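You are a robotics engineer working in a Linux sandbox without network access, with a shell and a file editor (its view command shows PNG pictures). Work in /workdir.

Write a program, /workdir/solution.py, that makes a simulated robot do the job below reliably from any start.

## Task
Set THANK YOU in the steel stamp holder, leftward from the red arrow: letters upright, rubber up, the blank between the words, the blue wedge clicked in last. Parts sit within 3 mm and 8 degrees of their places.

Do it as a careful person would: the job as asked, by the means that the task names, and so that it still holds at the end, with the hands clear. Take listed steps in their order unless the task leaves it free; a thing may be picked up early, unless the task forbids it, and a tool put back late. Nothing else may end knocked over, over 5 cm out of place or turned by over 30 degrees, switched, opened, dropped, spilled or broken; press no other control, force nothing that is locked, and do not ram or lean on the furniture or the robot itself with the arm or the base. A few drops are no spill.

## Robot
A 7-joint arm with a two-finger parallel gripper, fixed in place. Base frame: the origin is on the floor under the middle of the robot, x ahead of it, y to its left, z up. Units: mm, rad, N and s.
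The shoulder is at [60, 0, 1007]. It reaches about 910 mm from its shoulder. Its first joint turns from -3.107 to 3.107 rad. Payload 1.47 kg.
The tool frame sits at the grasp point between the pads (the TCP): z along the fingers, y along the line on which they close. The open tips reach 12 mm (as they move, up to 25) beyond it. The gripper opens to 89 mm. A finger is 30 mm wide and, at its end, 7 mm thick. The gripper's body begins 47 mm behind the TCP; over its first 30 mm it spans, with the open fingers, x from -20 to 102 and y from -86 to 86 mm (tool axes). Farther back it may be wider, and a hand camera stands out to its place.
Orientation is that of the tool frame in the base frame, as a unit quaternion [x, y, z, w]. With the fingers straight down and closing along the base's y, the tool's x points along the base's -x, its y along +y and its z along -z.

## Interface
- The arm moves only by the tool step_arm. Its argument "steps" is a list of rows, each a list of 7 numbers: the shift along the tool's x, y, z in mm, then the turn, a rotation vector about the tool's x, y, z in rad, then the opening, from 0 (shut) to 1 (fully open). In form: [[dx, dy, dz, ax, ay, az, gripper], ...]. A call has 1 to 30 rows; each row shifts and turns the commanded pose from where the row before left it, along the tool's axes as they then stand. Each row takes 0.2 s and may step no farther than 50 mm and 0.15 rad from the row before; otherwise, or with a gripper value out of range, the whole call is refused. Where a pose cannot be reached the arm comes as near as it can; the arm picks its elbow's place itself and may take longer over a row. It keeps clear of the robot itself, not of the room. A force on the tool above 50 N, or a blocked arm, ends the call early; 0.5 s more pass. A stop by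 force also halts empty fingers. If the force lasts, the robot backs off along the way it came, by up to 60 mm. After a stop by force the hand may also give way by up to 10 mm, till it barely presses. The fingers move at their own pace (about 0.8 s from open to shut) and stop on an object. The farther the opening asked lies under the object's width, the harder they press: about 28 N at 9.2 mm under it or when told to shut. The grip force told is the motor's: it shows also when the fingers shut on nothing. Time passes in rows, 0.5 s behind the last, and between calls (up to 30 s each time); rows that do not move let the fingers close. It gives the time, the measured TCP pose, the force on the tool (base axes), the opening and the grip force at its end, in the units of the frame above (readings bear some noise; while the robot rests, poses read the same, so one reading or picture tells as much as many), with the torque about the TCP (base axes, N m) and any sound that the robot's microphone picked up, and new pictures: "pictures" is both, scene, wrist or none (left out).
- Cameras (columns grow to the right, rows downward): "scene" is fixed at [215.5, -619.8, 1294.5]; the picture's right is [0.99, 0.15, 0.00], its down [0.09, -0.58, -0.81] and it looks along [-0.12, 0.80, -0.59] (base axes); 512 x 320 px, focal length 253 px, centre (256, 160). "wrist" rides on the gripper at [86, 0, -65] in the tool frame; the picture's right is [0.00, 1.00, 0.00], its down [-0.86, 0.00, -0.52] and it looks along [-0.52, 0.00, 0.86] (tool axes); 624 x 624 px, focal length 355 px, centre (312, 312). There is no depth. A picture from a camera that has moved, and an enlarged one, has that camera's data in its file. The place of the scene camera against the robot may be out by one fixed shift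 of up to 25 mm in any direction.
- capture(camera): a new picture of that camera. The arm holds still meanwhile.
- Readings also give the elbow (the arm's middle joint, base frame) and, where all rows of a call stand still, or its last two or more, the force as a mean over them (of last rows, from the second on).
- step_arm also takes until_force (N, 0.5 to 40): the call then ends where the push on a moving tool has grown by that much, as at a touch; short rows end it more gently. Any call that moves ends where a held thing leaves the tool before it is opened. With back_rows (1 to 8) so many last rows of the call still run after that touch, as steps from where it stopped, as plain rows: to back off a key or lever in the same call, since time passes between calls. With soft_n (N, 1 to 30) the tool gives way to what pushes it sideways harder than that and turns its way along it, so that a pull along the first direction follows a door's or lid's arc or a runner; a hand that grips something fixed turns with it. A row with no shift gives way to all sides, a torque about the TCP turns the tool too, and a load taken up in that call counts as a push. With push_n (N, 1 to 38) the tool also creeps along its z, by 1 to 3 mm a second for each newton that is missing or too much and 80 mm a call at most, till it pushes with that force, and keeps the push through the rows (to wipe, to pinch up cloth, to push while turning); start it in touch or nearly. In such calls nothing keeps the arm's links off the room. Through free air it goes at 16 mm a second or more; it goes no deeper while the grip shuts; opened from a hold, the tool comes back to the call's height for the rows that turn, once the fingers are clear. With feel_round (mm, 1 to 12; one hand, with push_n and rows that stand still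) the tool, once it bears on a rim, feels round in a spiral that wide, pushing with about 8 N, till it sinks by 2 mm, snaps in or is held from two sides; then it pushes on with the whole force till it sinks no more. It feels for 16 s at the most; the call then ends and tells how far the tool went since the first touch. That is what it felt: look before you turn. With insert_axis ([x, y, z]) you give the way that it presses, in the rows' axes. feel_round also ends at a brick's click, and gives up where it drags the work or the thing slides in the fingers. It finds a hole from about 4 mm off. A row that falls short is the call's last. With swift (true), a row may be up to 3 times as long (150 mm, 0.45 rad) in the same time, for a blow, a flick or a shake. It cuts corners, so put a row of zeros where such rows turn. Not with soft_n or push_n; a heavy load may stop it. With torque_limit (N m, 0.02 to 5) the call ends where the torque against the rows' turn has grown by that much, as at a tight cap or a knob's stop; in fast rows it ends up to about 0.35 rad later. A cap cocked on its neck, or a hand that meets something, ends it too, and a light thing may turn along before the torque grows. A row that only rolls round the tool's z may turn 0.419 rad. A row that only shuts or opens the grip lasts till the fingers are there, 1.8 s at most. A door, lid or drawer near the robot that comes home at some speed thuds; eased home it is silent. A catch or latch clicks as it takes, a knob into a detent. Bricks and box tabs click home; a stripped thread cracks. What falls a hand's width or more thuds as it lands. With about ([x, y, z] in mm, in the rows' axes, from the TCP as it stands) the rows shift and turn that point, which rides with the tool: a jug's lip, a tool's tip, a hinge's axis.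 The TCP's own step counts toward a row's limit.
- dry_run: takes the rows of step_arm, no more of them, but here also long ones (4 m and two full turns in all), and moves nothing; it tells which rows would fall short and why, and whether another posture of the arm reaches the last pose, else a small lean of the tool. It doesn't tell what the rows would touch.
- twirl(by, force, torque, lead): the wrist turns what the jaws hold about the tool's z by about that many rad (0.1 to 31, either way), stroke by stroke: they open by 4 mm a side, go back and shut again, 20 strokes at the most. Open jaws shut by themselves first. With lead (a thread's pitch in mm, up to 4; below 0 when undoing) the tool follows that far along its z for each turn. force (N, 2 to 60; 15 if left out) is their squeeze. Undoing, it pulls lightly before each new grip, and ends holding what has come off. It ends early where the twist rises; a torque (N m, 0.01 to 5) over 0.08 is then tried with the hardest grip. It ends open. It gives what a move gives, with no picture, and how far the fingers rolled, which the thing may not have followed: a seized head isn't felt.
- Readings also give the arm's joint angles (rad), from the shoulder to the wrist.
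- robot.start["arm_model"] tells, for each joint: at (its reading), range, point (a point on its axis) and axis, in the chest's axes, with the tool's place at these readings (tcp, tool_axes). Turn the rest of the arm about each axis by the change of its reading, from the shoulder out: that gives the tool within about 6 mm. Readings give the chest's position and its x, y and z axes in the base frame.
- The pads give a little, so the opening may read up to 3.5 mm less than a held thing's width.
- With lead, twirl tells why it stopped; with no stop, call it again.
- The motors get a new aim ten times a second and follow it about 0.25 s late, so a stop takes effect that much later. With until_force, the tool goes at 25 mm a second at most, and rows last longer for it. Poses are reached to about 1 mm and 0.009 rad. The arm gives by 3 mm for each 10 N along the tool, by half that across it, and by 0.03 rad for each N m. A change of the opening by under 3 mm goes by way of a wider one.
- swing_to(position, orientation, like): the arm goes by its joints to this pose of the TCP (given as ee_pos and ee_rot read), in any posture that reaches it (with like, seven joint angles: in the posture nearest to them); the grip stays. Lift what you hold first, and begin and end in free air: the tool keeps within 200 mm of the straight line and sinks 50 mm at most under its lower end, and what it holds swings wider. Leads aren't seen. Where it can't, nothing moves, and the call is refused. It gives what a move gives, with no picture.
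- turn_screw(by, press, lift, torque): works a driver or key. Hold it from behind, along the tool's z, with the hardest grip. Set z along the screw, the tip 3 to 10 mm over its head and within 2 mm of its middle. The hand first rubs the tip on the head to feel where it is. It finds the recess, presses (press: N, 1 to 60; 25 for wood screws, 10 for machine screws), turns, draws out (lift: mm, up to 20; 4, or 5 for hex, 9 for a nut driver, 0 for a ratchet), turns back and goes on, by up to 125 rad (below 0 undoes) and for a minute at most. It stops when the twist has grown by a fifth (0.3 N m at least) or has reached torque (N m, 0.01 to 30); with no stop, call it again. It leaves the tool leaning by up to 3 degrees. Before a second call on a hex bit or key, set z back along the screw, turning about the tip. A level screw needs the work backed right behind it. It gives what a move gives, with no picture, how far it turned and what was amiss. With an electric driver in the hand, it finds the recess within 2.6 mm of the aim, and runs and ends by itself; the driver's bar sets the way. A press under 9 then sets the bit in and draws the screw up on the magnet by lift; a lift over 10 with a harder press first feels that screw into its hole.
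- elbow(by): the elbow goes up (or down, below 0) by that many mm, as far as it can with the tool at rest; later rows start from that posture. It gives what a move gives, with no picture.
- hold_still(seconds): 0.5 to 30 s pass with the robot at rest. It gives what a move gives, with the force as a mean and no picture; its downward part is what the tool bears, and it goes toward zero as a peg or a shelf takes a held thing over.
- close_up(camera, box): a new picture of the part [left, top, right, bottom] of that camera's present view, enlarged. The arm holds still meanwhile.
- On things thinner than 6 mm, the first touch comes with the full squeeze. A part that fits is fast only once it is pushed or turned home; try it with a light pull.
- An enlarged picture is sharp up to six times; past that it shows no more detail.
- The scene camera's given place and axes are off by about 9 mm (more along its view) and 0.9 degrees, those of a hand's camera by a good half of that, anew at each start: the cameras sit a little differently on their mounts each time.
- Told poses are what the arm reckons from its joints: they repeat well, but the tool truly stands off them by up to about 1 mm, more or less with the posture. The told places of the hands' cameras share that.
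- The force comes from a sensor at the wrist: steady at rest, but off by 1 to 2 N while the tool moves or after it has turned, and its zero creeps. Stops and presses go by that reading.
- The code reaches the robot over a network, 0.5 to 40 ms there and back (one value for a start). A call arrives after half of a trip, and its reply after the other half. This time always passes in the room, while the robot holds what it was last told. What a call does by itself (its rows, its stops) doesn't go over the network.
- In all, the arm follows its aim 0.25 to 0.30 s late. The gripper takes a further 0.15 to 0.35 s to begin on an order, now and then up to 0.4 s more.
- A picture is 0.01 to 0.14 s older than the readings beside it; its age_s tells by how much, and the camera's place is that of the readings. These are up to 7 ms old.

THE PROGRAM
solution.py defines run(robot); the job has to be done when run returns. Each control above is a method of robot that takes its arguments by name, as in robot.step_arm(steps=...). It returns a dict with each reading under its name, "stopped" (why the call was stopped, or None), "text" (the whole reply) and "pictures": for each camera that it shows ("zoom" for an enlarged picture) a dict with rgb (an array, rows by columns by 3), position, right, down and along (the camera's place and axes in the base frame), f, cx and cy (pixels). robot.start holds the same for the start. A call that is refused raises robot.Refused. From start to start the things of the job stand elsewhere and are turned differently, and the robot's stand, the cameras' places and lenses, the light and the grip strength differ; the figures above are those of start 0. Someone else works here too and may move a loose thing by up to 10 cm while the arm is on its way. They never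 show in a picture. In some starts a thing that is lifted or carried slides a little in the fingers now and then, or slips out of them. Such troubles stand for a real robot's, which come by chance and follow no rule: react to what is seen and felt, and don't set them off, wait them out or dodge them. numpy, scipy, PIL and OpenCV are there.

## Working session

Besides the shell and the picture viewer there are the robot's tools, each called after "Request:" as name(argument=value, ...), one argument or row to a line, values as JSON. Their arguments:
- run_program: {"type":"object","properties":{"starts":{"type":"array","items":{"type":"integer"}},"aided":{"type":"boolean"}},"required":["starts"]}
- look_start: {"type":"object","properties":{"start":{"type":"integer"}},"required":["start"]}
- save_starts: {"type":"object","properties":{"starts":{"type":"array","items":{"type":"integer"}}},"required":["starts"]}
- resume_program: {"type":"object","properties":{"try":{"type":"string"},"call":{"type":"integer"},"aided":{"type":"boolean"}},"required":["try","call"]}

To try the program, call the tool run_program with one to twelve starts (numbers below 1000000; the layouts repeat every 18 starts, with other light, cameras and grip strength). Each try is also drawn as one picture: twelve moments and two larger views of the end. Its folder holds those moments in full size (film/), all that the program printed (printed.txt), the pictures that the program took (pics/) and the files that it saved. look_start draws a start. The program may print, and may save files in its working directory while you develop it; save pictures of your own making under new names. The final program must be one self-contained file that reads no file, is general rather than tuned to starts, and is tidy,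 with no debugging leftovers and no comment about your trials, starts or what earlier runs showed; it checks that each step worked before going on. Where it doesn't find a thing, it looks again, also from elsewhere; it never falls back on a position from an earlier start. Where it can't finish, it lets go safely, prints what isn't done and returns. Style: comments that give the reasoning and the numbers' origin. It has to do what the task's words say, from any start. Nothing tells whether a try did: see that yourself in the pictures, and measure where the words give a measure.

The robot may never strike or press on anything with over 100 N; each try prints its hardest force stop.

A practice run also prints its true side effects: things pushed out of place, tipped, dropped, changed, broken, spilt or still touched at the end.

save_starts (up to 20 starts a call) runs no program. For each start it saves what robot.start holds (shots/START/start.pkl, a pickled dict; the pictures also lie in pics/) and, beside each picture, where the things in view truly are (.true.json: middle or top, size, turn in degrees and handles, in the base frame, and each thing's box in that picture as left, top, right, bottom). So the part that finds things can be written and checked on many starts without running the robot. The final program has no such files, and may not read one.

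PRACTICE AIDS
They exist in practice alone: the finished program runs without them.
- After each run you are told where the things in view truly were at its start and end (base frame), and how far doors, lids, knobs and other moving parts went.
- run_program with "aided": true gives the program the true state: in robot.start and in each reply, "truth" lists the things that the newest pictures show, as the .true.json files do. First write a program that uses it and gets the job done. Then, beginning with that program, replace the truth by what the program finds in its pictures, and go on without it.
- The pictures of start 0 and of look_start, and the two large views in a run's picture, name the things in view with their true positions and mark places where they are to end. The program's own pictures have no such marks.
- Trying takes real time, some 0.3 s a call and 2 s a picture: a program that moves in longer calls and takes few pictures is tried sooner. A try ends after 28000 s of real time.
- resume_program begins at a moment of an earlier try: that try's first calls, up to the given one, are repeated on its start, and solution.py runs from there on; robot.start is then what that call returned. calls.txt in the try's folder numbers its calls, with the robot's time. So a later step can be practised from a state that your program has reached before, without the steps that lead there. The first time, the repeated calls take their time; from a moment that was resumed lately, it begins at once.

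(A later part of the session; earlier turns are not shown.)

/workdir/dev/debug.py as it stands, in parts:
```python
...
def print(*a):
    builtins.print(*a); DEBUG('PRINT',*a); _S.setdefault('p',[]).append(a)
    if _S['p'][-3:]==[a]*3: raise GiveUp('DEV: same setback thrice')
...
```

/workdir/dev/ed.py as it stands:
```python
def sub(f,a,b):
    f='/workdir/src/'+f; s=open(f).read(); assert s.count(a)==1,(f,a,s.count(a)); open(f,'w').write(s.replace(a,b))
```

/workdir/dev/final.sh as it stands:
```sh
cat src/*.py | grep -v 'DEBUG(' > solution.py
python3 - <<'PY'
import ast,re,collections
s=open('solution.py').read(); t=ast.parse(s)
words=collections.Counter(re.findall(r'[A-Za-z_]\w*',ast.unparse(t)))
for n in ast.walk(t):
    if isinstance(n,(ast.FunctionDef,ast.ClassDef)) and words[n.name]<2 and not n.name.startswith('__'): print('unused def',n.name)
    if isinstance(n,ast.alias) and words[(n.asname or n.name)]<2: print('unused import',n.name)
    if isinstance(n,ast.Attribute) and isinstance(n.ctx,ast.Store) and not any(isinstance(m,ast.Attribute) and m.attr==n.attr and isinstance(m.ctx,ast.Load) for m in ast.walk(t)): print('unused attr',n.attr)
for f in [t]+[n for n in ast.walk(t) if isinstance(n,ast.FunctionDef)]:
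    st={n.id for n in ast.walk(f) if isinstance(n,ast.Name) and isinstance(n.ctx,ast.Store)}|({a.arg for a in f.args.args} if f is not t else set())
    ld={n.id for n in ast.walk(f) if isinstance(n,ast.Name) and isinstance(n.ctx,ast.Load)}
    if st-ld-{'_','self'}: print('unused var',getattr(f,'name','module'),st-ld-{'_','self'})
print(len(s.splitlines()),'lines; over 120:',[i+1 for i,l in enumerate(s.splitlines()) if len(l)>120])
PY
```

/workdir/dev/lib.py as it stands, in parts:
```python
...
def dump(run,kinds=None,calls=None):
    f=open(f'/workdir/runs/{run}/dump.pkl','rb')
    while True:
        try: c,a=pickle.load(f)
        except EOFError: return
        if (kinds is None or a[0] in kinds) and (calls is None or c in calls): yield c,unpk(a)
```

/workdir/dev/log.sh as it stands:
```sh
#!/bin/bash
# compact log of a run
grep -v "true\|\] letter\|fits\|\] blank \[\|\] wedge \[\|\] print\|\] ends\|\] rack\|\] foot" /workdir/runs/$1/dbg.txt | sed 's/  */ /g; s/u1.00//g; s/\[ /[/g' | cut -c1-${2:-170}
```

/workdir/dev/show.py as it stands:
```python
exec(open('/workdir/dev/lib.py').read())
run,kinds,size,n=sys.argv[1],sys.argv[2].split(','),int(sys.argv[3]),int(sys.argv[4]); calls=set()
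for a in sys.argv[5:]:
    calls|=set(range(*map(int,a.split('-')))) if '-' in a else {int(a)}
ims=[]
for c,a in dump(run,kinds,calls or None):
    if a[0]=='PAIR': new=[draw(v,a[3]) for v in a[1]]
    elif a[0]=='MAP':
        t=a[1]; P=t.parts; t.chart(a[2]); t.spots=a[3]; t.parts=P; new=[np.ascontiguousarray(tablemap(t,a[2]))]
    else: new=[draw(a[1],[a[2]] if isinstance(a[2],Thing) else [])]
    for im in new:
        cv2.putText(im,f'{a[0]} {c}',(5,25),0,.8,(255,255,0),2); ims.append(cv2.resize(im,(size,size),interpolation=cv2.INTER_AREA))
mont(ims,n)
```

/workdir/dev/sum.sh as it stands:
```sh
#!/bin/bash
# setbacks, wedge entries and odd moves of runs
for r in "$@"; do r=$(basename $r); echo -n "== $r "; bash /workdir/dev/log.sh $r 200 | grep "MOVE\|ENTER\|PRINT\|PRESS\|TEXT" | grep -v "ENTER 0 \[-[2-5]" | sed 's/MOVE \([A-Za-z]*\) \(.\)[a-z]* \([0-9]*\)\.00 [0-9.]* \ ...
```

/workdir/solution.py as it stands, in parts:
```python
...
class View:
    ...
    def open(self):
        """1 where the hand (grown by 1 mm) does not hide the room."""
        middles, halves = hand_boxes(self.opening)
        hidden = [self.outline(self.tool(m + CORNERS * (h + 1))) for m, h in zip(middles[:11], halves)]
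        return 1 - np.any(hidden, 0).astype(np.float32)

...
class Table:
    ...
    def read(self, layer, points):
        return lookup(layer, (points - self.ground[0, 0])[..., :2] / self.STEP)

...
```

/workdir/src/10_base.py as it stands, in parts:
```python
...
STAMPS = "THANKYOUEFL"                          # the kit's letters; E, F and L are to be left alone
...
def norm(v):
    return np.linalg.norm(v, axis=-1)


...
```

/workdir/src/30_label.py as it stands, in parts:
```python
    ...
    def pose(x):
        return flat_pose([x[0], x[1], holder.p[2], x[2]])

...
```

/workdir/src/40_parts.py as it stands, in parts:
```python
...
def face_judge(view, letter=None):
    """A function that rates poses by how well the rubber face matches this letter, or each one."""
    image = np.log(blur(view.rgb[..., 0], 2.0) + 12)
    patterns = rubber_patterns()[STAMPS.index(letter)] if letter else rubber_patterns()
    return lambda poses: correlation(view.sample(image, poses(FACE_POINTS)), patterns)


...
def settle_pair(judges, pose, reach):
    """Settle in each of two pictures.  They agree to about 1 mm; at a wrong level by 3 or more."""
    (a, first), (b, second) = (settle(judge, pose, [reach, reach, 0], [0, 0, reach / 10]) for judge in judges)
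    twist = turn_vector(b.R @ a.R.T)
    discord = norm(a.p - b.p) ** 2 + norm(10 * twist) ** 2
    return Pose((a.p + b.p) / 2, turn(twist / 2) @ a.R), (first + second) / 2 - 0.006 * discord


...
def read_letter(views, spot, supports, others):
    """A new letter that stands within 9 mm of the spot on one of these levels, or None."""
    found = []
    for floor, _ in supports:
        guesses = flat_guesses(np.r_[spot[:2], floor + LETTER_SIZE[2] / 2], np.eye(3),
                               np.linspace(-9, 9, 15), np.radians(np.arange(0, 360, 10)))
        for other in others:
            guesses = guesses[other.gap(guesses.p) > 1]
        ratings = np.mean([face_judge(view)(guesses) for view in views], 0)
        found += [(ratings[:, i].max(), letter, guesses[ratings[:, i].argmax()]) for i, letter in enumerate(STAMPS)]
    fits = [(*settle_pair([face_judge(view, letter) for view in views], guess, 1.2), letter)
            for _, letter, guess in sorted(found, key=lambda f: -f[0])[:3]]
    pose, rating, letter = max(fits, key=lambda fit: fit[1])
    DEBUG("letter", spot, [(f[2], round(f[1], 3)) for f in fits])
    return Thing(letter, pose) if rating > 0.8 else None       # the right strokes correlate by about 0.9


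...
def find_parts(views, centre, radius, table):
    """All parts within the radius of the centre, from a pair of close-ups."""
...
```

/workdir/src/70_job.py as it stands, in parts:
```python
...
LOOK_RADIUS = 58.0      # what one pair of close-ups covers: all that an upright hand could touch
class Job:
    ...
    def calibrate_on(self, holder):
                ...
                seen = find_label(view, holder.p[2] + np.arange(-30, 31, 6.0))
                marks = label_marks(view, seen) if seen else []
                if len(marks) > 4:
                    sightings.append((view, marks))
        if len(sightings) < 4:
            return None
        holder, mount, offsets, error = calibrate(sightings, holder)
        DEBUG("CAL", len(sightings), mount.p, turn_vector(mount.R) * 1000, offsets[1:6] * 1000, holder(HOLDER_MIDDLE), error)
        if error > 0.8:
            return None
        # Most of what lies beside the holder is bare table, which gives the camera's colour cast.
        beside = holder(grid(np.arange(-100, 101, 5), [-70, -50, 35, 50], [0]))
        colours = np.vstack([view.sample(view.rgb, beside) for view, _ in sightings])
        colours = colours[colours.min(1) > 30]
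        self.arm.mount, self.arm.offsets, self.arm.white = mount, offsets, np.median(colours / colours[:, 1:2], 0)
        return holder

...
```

```bash
cd /workdir && cp dev/final_v2.py solution.py; python3 dev/cal2.py 061_start118 061_start119 061_start124; python3 - <<'E'
import re,numpy as np
np.set_printoptions(precision=2,suppress=True)
for s in (118,119,124):
    t=open(f'runs/061_start{s}/dbg.txt').read()
    g=lambda k:np.array([np.fromstring(x,sep=' ') for x in re.findall(k+r' \[(.*?)\]',t)])
    b,a=g('BEFORE'),g('AFTER'); print(b.mean(0),b.std(0),a.mean(0),a.std(0),(a-b).std(0),abs(a-b).max(0))
print(t[-500:])
E
grep -h CAL runs/061*/dbg.txt | sed 's/\(\.[0-9][0-9]\)[0-9]*/\1/g'; python3 dev/show.py 058_start118 PAIR 450 4 48 308
```

```text
061_start118 29 fk [1.29 1.23 0.96]
 29 {}                         chi   156 e 0.029 slack 0.18 pred 0.22 0.46 [416.34 418.2  768.81] [2.49 2.07 6.87] [ 2.59 -2.32 -6.97] [-0. -0. -0. -0. -0.]
 29 {'sq': 0.002}              chi   136 e 0.029 slack 0.14 pred 0.17 0.34 [417.09 418.21 768.81] [2.65 1.95 7.19] [ 2.79 -2.75 -6.5 ] [-0.26 -0.62 -0.42 -0.63 -0.41]
 29 {'sq': 0.002, 'sp': 0.1}   chi   251 e 0.032 slack 0.11 pred 0.15 0.33 [417.04 418.28 768.62] [2.62 1.97 7.27] [ 2.94 -2.62 -6.51] [ 0.06 -0.35 -0.43 -0.79 -0.62]
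  7 {}                         chi    35 e 0.029 slack 0.14 pred 0.27 0.61 [416.36 418.24 768.79] [2.7  2.12 6.95] [ 2.79 -3.37 -5.19] [-0.  0. -0. -0. -0.]
  7 {'sq': 0.002}              chi    32 e 0.029 slack 0.09 pred 0.19 0.38 [416.56 418.1  768.66] [2.67 2.   7.04] [ 2.52 -2.95 -6.1 ] [-0.24 -0.11  0.33 -0.67 -0.36]
  7 {'sq': 0.002, 'sp': 0.1}   chi    40 e 0.030 slack 0.06 pred 0.21 0.37 [416.36 418.09 768.79] [2.7  2.24 6.94] [ 3.15 -3.03 -6.05] [-0.4   0.28  0.46 -0.97 -0.11]
061_start119 29 fk [1.14 0.99 1.22]
 29 {}                         chi   137 e 0.026 slack 0.19 pred 0.23 0.53 [486.77 346.63 768.7 ] [  1.77   3.34 -13.18] [ 2.15 -7.18 12.1 ] [-0. -0. -0. -0. -0.]
 29 {'sq': 0.002}              chi   116 e 0.025 slack 0.15 pred 0.18 0.46 [487.23 346.92 768.65] [  1.81   2.99 -12.82] [ 1.66 -7.14 11.78] [-0.52  0.05 -0.07 -0.33 -0.83]
 29 {'sq': 0.002, 'sp': 0.1}   chi   253 e 0.028 slack 0.12 pred 0.17 0.40 [487.19 347.23 768.86] [  1.77   2.92 -12.74] [ 1.52 -7.   11.72] [-0.92  0.48 -0.2  -0.31 -0.82]
  7 {}                         chi    39 e 0.029 slack 0.14 pred 0.25 0.59 [486.7  346.62 768.71] [  1.81   3.33 -13.22] [ 2.04 -7.25 11.36] [-0.  0. -0. -0. -0.]
  7 {'sq': 0.002}              chi    33 e 0.027 slack 0.09 pred 0.26 0.68 [487.13 346.69 768.49] [  1.75   3.07 -12.89] [ 1.77 -6.8  10.7 ] [-0.25 -0.16 -0.08 -0.51 -0.72]
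  7 {'sq': 0.002, 'sp': 0.1}   chi    43 e 0.029 slack 0.07 pred 0.35 0.89 [487.02 346.86 768.71] [  1.62   3.09 -12.87] [ 1.94 -6.04  8.7 ] [-1.    0.17  0.24 -0.54 -0.74]
061_start124 29 fk [1.14 1.48 1.3 ]
 29 {}                         chi   139 e 0.029 slack 0.14 pred 0.15 0.39 [452.06 382.62 768.76] [ 3.98 -4.67  3.96] [6.37 1.63 5.16] [-0.  0.  0. -0. -0.]
 29 {'sq': 0.002}              chi   137 e 0.029 slack 0.14 pred 0.14 0.37 [452.04 382.74 768.86] [ 4.02 -4.72  4.03] [6.36 1.55 5.06] [-0.52  0.3   0.22 -0.22 -0.12]
 29 {'sq': 0.002, 'sp': 0.1}   chi   241 e 0.032 slack 0.10 pred 0.13 0.28 [452.01 382.96 769.07] [ 3.98 -4.71  4.06] [6.45 1.74 4.93] [-0.8   0.57 -0.01 -0.23  0.03]
  7 {}                         chi    37 e 0.030 slack 0.11 pred 0.19 0.49 [452.1  382.59 768.85] [ 4.14 -4.61  3.95] [6.44 0.82 6.37] [ 0.  0. -0. -0. -0.]
  7 {'sq': 0.002}              chi    36 e 0.030 slack 0.10 pred 0.19 0.41 [451.95 382.84 768.68] [ 4.12 -4.7   4.01] [6.22 0.92 6.4 ] [ 0.35  0.63 -0.09 -0.24 -0.23]
  7 {'sq': 0.002, 'sp': 0.1}   chi    52 e 0.031 slack 0.09 pred 0.14 0.32 [451.9  382.7  768.68] [ 4.04 -4.71  3.98] [6.14 1.43 5.22] [ 0.02  0.56  0.37 -0.39 -0.3 ]
[-0.01 -0.   -0.02] [0.35 0.39 0.3 ] [ 0.04  0.03 -0.06] [0.26 0.26 0.22] [0.2  0.3  0.23] [0.5 0.8 0.6]
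[-0.11  0.08 -0.03] [0.42 0.49 0.34] [ 0.03  0.04 -0.08] [0.42 0.39 0.18] [0.2  0.26 0.22] [0.5 0.7 0.6]
[ 0.03  0.03 -0.  ] [0.32 0.28 0.28] [ 0.01  0.04 -0.03] [0.26 0.19 0.27] [0.28 0.28 0.3 ] [0.8 1.  1.1]
7 -0.29229875]
BEFORE [ 0.77039877 -0.09421816  0.32444258]
AFTER [0.27004279 0.00561231 0.02440493]
time: 89.8
ee_pos: [385.0, 406.2, 983.0]
ee_rot: [0.925, 0.379, 0.01, -0.003]
wrist_force: [-3.0, 1.0, 1.6]
mean force: [-2.92, 1.04, 1.63]
ft_torque: [-0.16, -0.45, 0.0]
grip_width: 89.0
grip_force: 0.1
joint angles: [0.902, 0.141, -0.005, 1.829, -0.003, 1.15, 0.122]
elbow: [118.0, 73.0, 1290.2]
chest position: [-0.0, -0.1, 1006.9]
chest axes: [[1.0, 0.0, 0.0], [0.0, 1.0, 0.0], [0.0, 0.0, 1.0]]

CAL 7 [2.68 2.07 6.98] [ 2.65 -2.91 -6.46 ] [-0.29 -0.05  0.44 -0.78  -0.29] [416.52 418.03  768.68] 0.07
CAL 7 [  1.72   3.08 -12.88] [ 1.86 -6.61  9.98] [-0.60 -0.05  0.03 -0.51 -0.69] [487.09  346.75 768.61] 0.07
CAL 7 [ 4.13 -4.69  3.97] [6.18 0.94 6.13] [ 0.27   0.72 -0.00 -0.33 -0.17 ] [451.89 382.81 768.71] 0.09
```

View /workdir/dev/a.png

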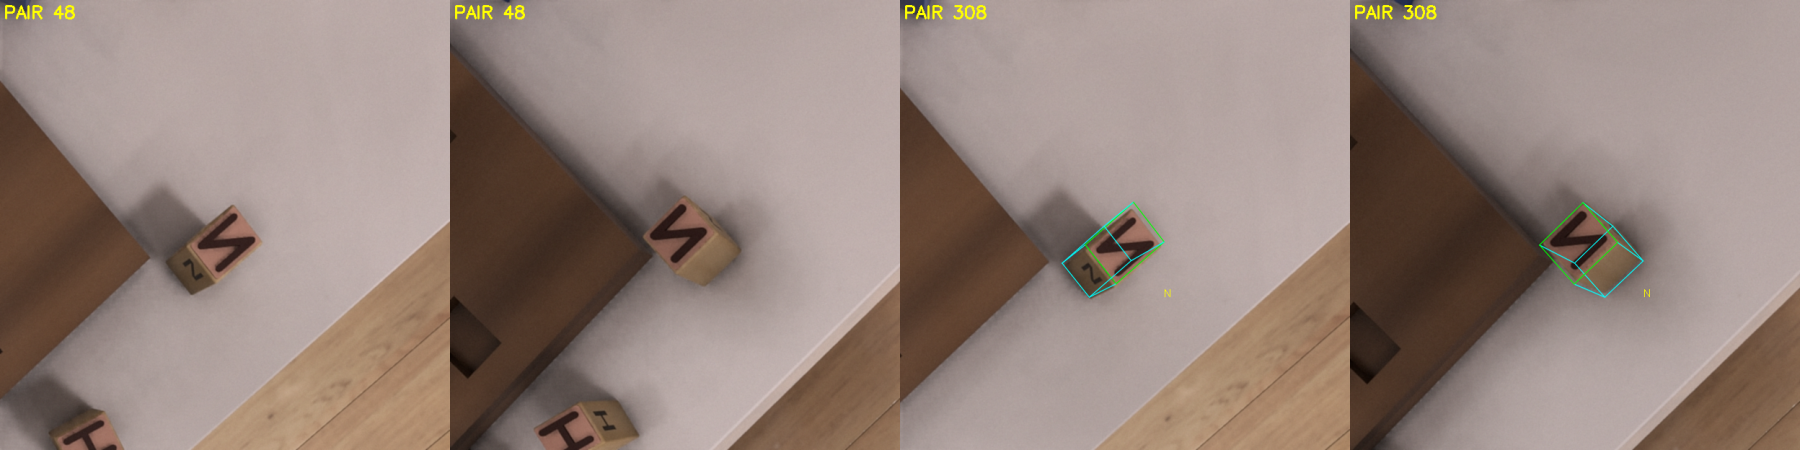

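```bash
cd /workdir && python3 - <<'E'
exec(open('dev/ed.py').read())
sub('40_parts.py','''    found = []
    for floor, _ in supports:
''','''    fits = []
    for floor, _ in supports:
''')
sub('40_parts.py','''        ratings = np.mean([face_judge(view)(guesses) for view in views], 0)
        found += [(ratings[:, i].max(), letter, guesses[ratings[:, i].argmax()]) for i, letter in enumerate(STAMPS)]
    fits = [(*settle_pair([face_judge(view, letter) for view in views], guess, 1.2), letter)
            for _, letter, guess in sorted(found, key=lambda f: -f[0])[:3]]
''','''        ratings = np.array([face_judge(view)(guesses) for view in views])
        # The pictures may disagree by a stroke's width, so each votes for the letter by itself.
        for i in np.argsort(-ratings.max(1).mean(0))[:3]:
            guess = guesses[(ratings[..., i].mean(0) + ratings[..., i].max(0)).argmax()]
            fits.append((*settle_pair([face_judge(view, STAMPS[i]) for view in views], guess, 1.2), STAMPS[i]))
''')
E
cat > dev/t22.py <<'E'
exec(open('/workdir/dev/lib.py').read())
from multiprocessing import Pool
def DEBUG(*a): pass
sh=lambda x:f'{x.name}{x.pose.p.round(0)}u{x.pose.R[2,2]:.1f}'
def one(run):
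    cv2.setNumThreads(1); o=[];n=0
    for c,a in dump(run,['PAIR']):
        P=find_parts(a[1],a[2],LOOK_RADIUS,a[4]); n+=1
        d=lambda A,B:[sh(x) for x in A if not any(y.name==x.name and norm(y.pose.p-x.pose.p)<2 for y in B) and norm((x.pose.p-a[2])[:2])<52]
        if d(P,a[3]) or d(a[3],P): o.append(f'{run} {c} NEW {d(P,a[3])} OLD {d(a[3],P)}')
    return '\n'.join(o+[f'{run} {n} pairs'])
with Pool(4) as p:
    for r in p.imap(one,sys.argv[1:]): print(r,flush=True)
E
nproc; OMP_NUM_THREADS=1 OPENBLAS_NUM_THREADS=1 timeout 550 python3 dev/t22.py 058_start125 058_start118 054_start59 054_start63 054_start67 054_start75 | sed 's/  */ /g' | cut -c1-170
```

```text
2
058_start125 50 NEW ['H[744. 10. 775.]u1.0'] OLD []
058_start125 70 NEW ['L[529. 198. 783.]u1.0'] OLD []
058_start125 118 NEW ['T[352. 99. 775.]u1.0'] OLD []
058_start125 145 NEW ['H[744. 10. 775.]u1.0'] OLD []
058_start125 213 NEW ['T[352. 99. 775.]u1.0'] OLD []
058_start125 240 NEW ['T[352. 99. 775.]u1.0'] OLD []
058_start125 58 pairs
058_start118 48 NEW ['N[615. 18. 776.]u1.0'] OLD []
058_start118 60 NEW ['E[587. 192. 784.]u1.0'] OLD []
058_start118 217 NEW ['N[615. 19. 776.]u1.0'] OLD []
058_start118 521 NEW ['E[587. 192. 784.]u1.0'] OLD []
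058_start118 72 pairs
054_start59 513 NEW ['T[516. 333. 783.]u1.0'] OLD ['T[514. 331. 795.]u1.0']
054_start59 99 pairs
054_start63 102 pairs
054_start67 88 pairs
054_start75 106 pairs
```

```bash
cd /workdir && python3 - <<'E'
exec(open('dev/ed.py').read())
sub('70_job.py','''        if error > 0.8:
''','''        if error > 0.5:     # well over the hand's own scatter
''')
E
cat src/*.py dev/debug.py | grep -v 'DEBUG("BEFORE\|DEBUG("AFTER' > solution.py; sed -i '/DEBUG("BEFORE\|DEBUG("AFTER/d' src/60_arm.py
```

```text
(no output)
```

Request:
run_program(
  starts=[125,118,70],
  aided=true,
)

```text
start 125: the program ran to its end; ended at 837 s after 584 calls; force stops 0; side effects: none; picture: runs/062_start125/film.png
truly, at the start (base frame, mm): letter t block middle [350.0, 97.0, 777.0], turned 180.0 degrees; letter h block middle [741.0, 12.0, 777.0], turned -53.0 degrees; letter a block middle [681.0, 28.0, 777.0], turned 136.0 degrees; letter n block middle [472.0, 77.0, 785.0], turned -45.0 degrees; letter k block middle [616.0, -17.0, 777.0], turned -38.0 degrees; blank stamp block middle [482.0, 154.0, 784.0], turned -45.0 degrees; letter y block middle [345.0, 261.0, 777.0], turned -60.0 degrees; letter o block middle [492.0, 232.0, 785.0], turned -45.0 degrees; letter u block middle [485.0, -21.0, 777.0], turned -177.0 degrees; blue wedge middle [584.0, 53.0, 786.0], turned -45.0 degrees; letter e block middle [516.0, 120.0, 785.0], turned -45.0 degrees; letter f block middle [404.0, 144.0, 785.0], turned -45.0 degrees; letter stamp rack middle [516.0, 120.0, 767.0], turned -45.0 degrees; letter l block middle [526.0, 198.0, 785.0], turned -45.0 degrees
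truly, at the end (base frame, mm): letter t block middle [407.0, 294.0, 783.0], turned -45.0 degrees; letter h block middle [394.0, 306.0, 783.0], turned -45.0 degrees; letter a block middle [381.0, 319.0, 783.0], turned -45.0 degrees; letter n block middle [369.0, 332.0, 783.0], turned 135.0 degrees; letter k block middle [356.0, 344.0, 783.0], turned -45.0 degrees; blank stamp block middle [343.0, 357.0, 782.0], turned 135.0 degrees; letter y block middle [330.0, 370.0, 783.0], turned -45.0 degrees; letter o block middle [317.0, 382.0, 783.0], turned -45.0 degrees; letter u block middle [305.0, 395.0, 783.0], turned -45.0 degrees; blue wedge middle [292.0, 408.0, 784.0], turned 136.0 degrees; steel stamp holder middle [346.0, 347.0, 769.0], turned -45.0 degrees; letter f block middle [404.0, 145.0, 785.0], turned -45.0 degrees; letter l block middle [526.0, 198.0, 785.0], turned -45.0 degrees; letter e block middle [516.0, 121.0, 785.0], turned -45.0 degrees; letter stamp rack middle [516.0, 121.0, 767.0], turned -45.0 degrees; inner tile right flap middle [575.0, 468.0, 765.0], turned to 28.1 degrees (shut 180.0, open 0.0)
truly, parts that move: inner tile right flap turns from 180 (shut) to 0 (open) degrees: 28.1 at the start, 28.1 to 28.1 on the way, 28.1 at the end; inner tile bottom flap turns from 180 (shut) to 0 (open) degrees: 12.1 at the start, 12.1 to 12.1 on the way, 12.1 at the end; inner tile left flap turns from 180 (shut) to 0 (open) degrees: 16.1 at the start, 16.1 to 16.1 on the way, 16.1 at the end; outer tile bottom flap turns from 180 (shut) to 0 (open) degrees: 10.1 at the start, 10.1 to 10.1 on the way, 10.1 at the end; outer tile right flap turns from 180 (shut) to 0 (open) degrees: 14.1 at the start, 14.1 to 14.1 on the way, 14.1 at the end; outer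 tile left flap turns from 180 (shut) to 0 (open) degrees: 9.1 at the start, 9.1 to 9.1 on the way, 9.1 at the end
Looking again: a move fell short (stopped in row 24: the held thing left the tool; the commanded pose is now the measured one).
THANK YOU is set and the wedge has clicked in.

start 118: the program ran to its end; ended at 718 s after 490 calls; force stops 0; side effects: none; picture: runs/062_start118/film.png
truly, at the start (base frame, mm): letter t block middle [371.0, 333.0, 777.0], turned 22.0 degrees; letter h block middle [541.0, 63.0, 777.0], turned -149.0 degrees; letter a block middle [413.0, 238.0, 777.0], turned 36.0 degrees; letter n block middle [616.0, 18.0, 777.0], turned 43.0 degrees; letter k block middle [512.0, 100.0, 777.0], turned -149.0 degrees; blank stamp block middle [745.0, 47.0, 776.0], turned -124.0 degrees; letter y block middle [450.0, 152.0, 777.0], turned 13.0 degrees; letter o block middle [563.0, 303.0, 785.0], turned -45.0 degrees; letter u block middle [621.0, 157.0, 785.0], turned -45.0 degrees; blue wedge middle [714.0, 102.0, 778.0], turned -20.0 degrees; steel stamp holder middle [417.0, 417.0, 769.0], turned -45.0 degrees; letter f block middle [475.0, 215.0, 785.0], turned -45.0 degrees
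truly, at the end (base frame, mm): letter t block middle [478.0, 364.0, 783.0], turned -45.0 degrees; letter h block middle [464.0, 377.0, 783.0], turned -45.0 degrees; letter a block middle [452.0, 390.0, 783.0], turned -45.0 degrees; letter n block middle [439.0, 403.0, 783.0], turned -45.0 degrees; letter k block middle [427.0, 415.0, 783.0], turned -45.0 degrees; blank stamp block middle [414.0, 428.0, 782.0], turned 135.0 degrees; letter y block middle [401.0, 441.0, 783.0], turned -45.0 degrees; letter o block middle [388.0, 453.0, 783.0], turned 135.0 degrees; letter u block middle [376.0, 466.0, 783.0], turned -45.0 degrees; blue wedge middle [363.0, 479.0, 784.0], turned 135.0 degrees; steel stamp holder middle [417.0, 417.0, 769.0], turned -45.0 degrees; letter f block middle [475.0, 215.0, 785.0], turned -45.0 degrees; letter l block middle [597.0, 269.0, 785.0], turned -45.0 degrees; letter e block middle [587.0, 191.0, 785.0], turned -45.0 degrees; inner tile bottom flap middle [596.0, 538.0, 763.0], turned to 12.1 degrees (shut 180.0, open 0.0); letter stamp rack middle [587.0, 191.0, 767.0], turned -45.0 degrees
truly, parts that move: inner tile bottom flap turns from 180 (shut) to 0 (open) degrees: 12.1 at the start, 12.1 to 12.1 on the way, 12.1 at the end; inner tile left flap turns from 180 (shut) to 0 (open) degrees: 16.1 at the start, 16.1 to 16.1 on the way, 16.1 at the end; outer tile bottom flap turns from 180 (shut) to 0 (open) degrees: 10.1 at the start, 10.1 to 10.1 on the way, 10.1 at the end; inner tile right flap turns from 180 (shut) to 0 (open) degrees: 28.1 at the start, 28.1 to 28.1 on the way, 28.1 at the end
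THANK YOU is set and the wedge has clicked in.

start 70: the program ran to its end; ended at 1293 s after 646 calls; force stops 0; side effects: none; picture: runs/062_start70/film.png
truly, at the start (base frame, mm): letter t block middle [720.0, -2.0, 777.0], turned 120.0 degrees; letter h block middle [666.0, 200.0, 785.0], turned -45.0 degrees; letter a block middle [430.0, 200.0, 777.0], turned -26.0 degrees; letter n block middle [475.0, 110.0, 777.0], turned -177.0 degrees; letter k block middle [656.0, 122.0, 786.0], turned -135.0 degrees; blank stamp block middle [533.0, 75.0, 776.0], turned 100.0 degrees; letter y block middle [410.0, 291.0, 777.0], turned 54.0 degrees; letter o block middle [645.0, -29.0, 777.0], turned 143.0 degrees; letter u block middle [554.0, 300.0, 777.0], turned -168.0 degrees; blue wedge middle [782.0, 32.0, 778.0], turned 4.0 degrees; letter f block middle [510.0, 180.0, 785.0], turned -45.0 degrees; letter e block middle [622.0, 156.0, 785.0], turned -45.0 degrees
truly, at the end (base frame, mm): letter t block middle [513.0, 329.0, 783.0], turned -45.0 degrees; letter h block middle [500.0, 342.0, 783.0], turned -45.0 degrees; letter a block middle [487.0, 354.0, 783.0], turned -45.0 degrees; letter n block middle [475.0, 367.0, 783.0], turned 135.0 degrees; letter k block middle [462.0, 380.0, 783.0], turned -45.0 degrees; blank stamp block middle [449.0, 393.0, 782.0], turned -45.0 degrees; letter y block middle [436.0, 405.0, 783.0], turned -45.0 degrees; letter o block middle [424.0, 418.0, 783.0], turned -45.0 degrees; letter u block middle [411.0, 431.0, 783.0], turned -45.0 degrees; blue wedge middle [398.0, 443.0, 784.0], turned -45.0 degrees; steel stamp holder middle [452.0, 382.0, 769.0], turned -45.0 degrees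; letter f block middle [511.0, 180.0, 785.0], turned -45.0 degrees; letter l block middle [633.0, 234.0, 785.0], turned -45.0 degrees; inner tile bottom flap middle [632.0, 503.0, 763.0], turned to 12.1 degrees (shut 180.0, open 0.0); letter e block middle [623.0, 156.0, 785.0], turned -45.0 degrees; letter stamp rack middle [623.0, 157.0, 767.0], turned -45.0 degrees
truly, parts that move: inner tile bottom flap turns from 180 (shut) to 0 (open) degrees: 12.1 at the start, 12.1 to 12.1 on the way, 12.1 at the end; inner tile left flap turns from 180 (shut) to 0 (open) degrees: 16.1 at the start, 16.1 to 16.1 on the way, 16.1 at the end; inner tile right flap turns from 180 (shut) to 0 (open) degrees: 28.1 at the start, 28.1 to 28.1 on the way, 28.1 at the end; outer tile bottom flap turns from 180 (shut) to 0 (open) degrees: 10.1 at the start, 10.1 to 10.1 on the way, 10.1 at the end
Looking again: K was jammed in the rack.
THANK YOU is set and the wedge has clicked in.
```

```bash
cd /workdir && bash dev/sum.sh runs/062*; grep -h CAL runs/062*/dbg.txt; for s in 125 118 70; do bash dev/log.sh 062_start$s | grep "GLANCE" | sed 's/.*GLANCE \([A-Za-z]*\)[^]]*\][^ ]* \(\[[^]]*\]\).*/\1\2/' | tr '\n' ' '; echo;  bash dev/log.sh 062_start$s | grep "ENTER" | sed 's/.*ENTER//' | tr '\n' ' '; echo; done; bash dev/final.sh; cp solution.py dev/final_v3.py
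```

```text
== 062_start118 |T |H |A |N |K |blank |Y |O |U |wedge snap E 0 [1.7 -0.0 -0.1] 1 PRESS 10 [-0.6 0.1 -11.4] 0.0 -0.6 1.1 THANK YOU is set and the wedge has clicked i 
== 062_start125 |T |H |A |N !!: a move fell short (stopped in |block F22p50 |N |K |blank E -0.5 [-3.6 -0.6 -0. ] 1 |Y |O |U |wedge E 0 [1.0 0.5 12.1] 1 snap E -0.5 [0.6 -0.1 3.1] 1 PRESS 10 [0.2 -0.1 -11.2] 0.2 0.4 0.2 THANK YOU is set and the wedge has clicked i 
== 062_start70 |T |H |A |N |K !!: K was jammed in the rack. |K |blank |Y |O |U |wedge snap E 0 [-0.0 0.0 0.5] -1 PRESS 10 [0.4 0.0 -11.0] 0.0 0.0 0.9 THANK YOU is set and the wedge has clicked i 
[23] CAL 7 [2.57 2.14 6.75] [ 2.61 -2.78 -6.65] [-0.16  0.1   0.17 -0.71 -0.18] [416.51 418.1  768.93] 0.06
[29] CAL 7 [ 2.67  0.08 -2.91] [ -3.06   7.48 -14.01] [-1.02 -0.19  0.48 -5.52  2.44] [348.87 346.19 768.68] 0.13
[25] CAL 7 [ 3.81  3.36 -2.25] [-0.34 -2.18  4.08] [-0.36  0.9  -0.75  0.59  0.53] [451.24 383.62 768.93] 0.10
T[0.11 0.25 0. ] H[-0.22 0.16 0. ] A[0.45 0.67 -0. ] N[0.49 0.45 0. ] block[-0.74 -0.72 -0.89] N[-0.13 0.38 -0. ] K[0.2 0.2 0. ] blank[0.24 0.52 0. ] Y[-0.31 -0.15 -0. ] O[0.31 -0.48 -0. ] U[-0.26 0.31 -0. ] wedge[-0.01 0.62 -0. ] 
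 0 [-3.97 0.16 0.17] 1  0 [-4.61 0.08 -0.62] -1  0 [-4.46 0.26 -0.16] 1  0 [-4.67 0.08 -0.04] 1  0 [-3.45 -0.07 -0.35] 1  0 [-4.15 1.04 11.69] 1  -0.50 [-3.61 -0.64 -0. ] 1  0 [-4.19 0.11 -0.15] 1  0 [-3.58 0.28 0.06] 1  0 [-4.44 -0.14 -0.21] 1  0 [1.05 0.51 12.16] 1  -0.50 [0.61 -0.19 3.17] 1 
T[-0.7 0.14 0. ] H[-0.49 0.02 -0. ] A[-0.47 0.01 -0. ] N[-0.06 -0.08 0. ] K[-0.07 0.18 0. ] blank[0.13 -0.13 -0. ] Y[0.09 0.05 -0. ] O[0.3 -0.11 0. ] U[0.43 -0.33 0. ] wedge[-0.53 -0.16 0. ] 
 0 [-4.04 -0.08 0.59] -1  0 [-3.49 0.23 -0.84] 1  0 [-4.55 -0.2 0.69] -1  0 [-3.58 -0.01 -0.76] 1  0 [-3.2 -0.32 -0.76] 1  0 [-3.73 0.28 -0.18] 1  0 [-4.21 -0.01 0.01] -1  0 [-4.14 0.13 -0.58] 1  0 [-4.4 0.11 -0.01] 1  0 [1.74 -0.09 -0.12] 1 
T[-0.22 -0. -0. ] H[0.53 0.06 0. ] A[-0.16 -0.04 -0. ] N[0.21 -0.26 0. ] K[-0.82 0.01 -0. ] K[0.02 -0.1 0. ] blank[-0.1 0.09 -0. ] Y[0.2 -0.08 -0. ] O[0.26 -0. -0. ] U[0.18 -0.15 -0. ] wedge[-0.65 0.16 0. ] 
 0 [-4.26 0.06 0.47] -1  0 [-4.34 0.13 -0.46] -1  0 [-4.07 -0.04 0.77] -1  0 [-4.51 0.09 0.21] -1  0 [-3.66 0.18 -0.91] 1  0 [-3.61 -0.01 -0.67] 1  0 [-4.65 0.13 0.28] -1  0 [-4. -0.12 -0.6 ] 1  0 [-3.78 0.32 -0.6 ] 1  0 [-0.03 0.09 0.58] -1 
unused def run
unused var module {'R', 'STEP'}
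1776 lines; over 120: []
```

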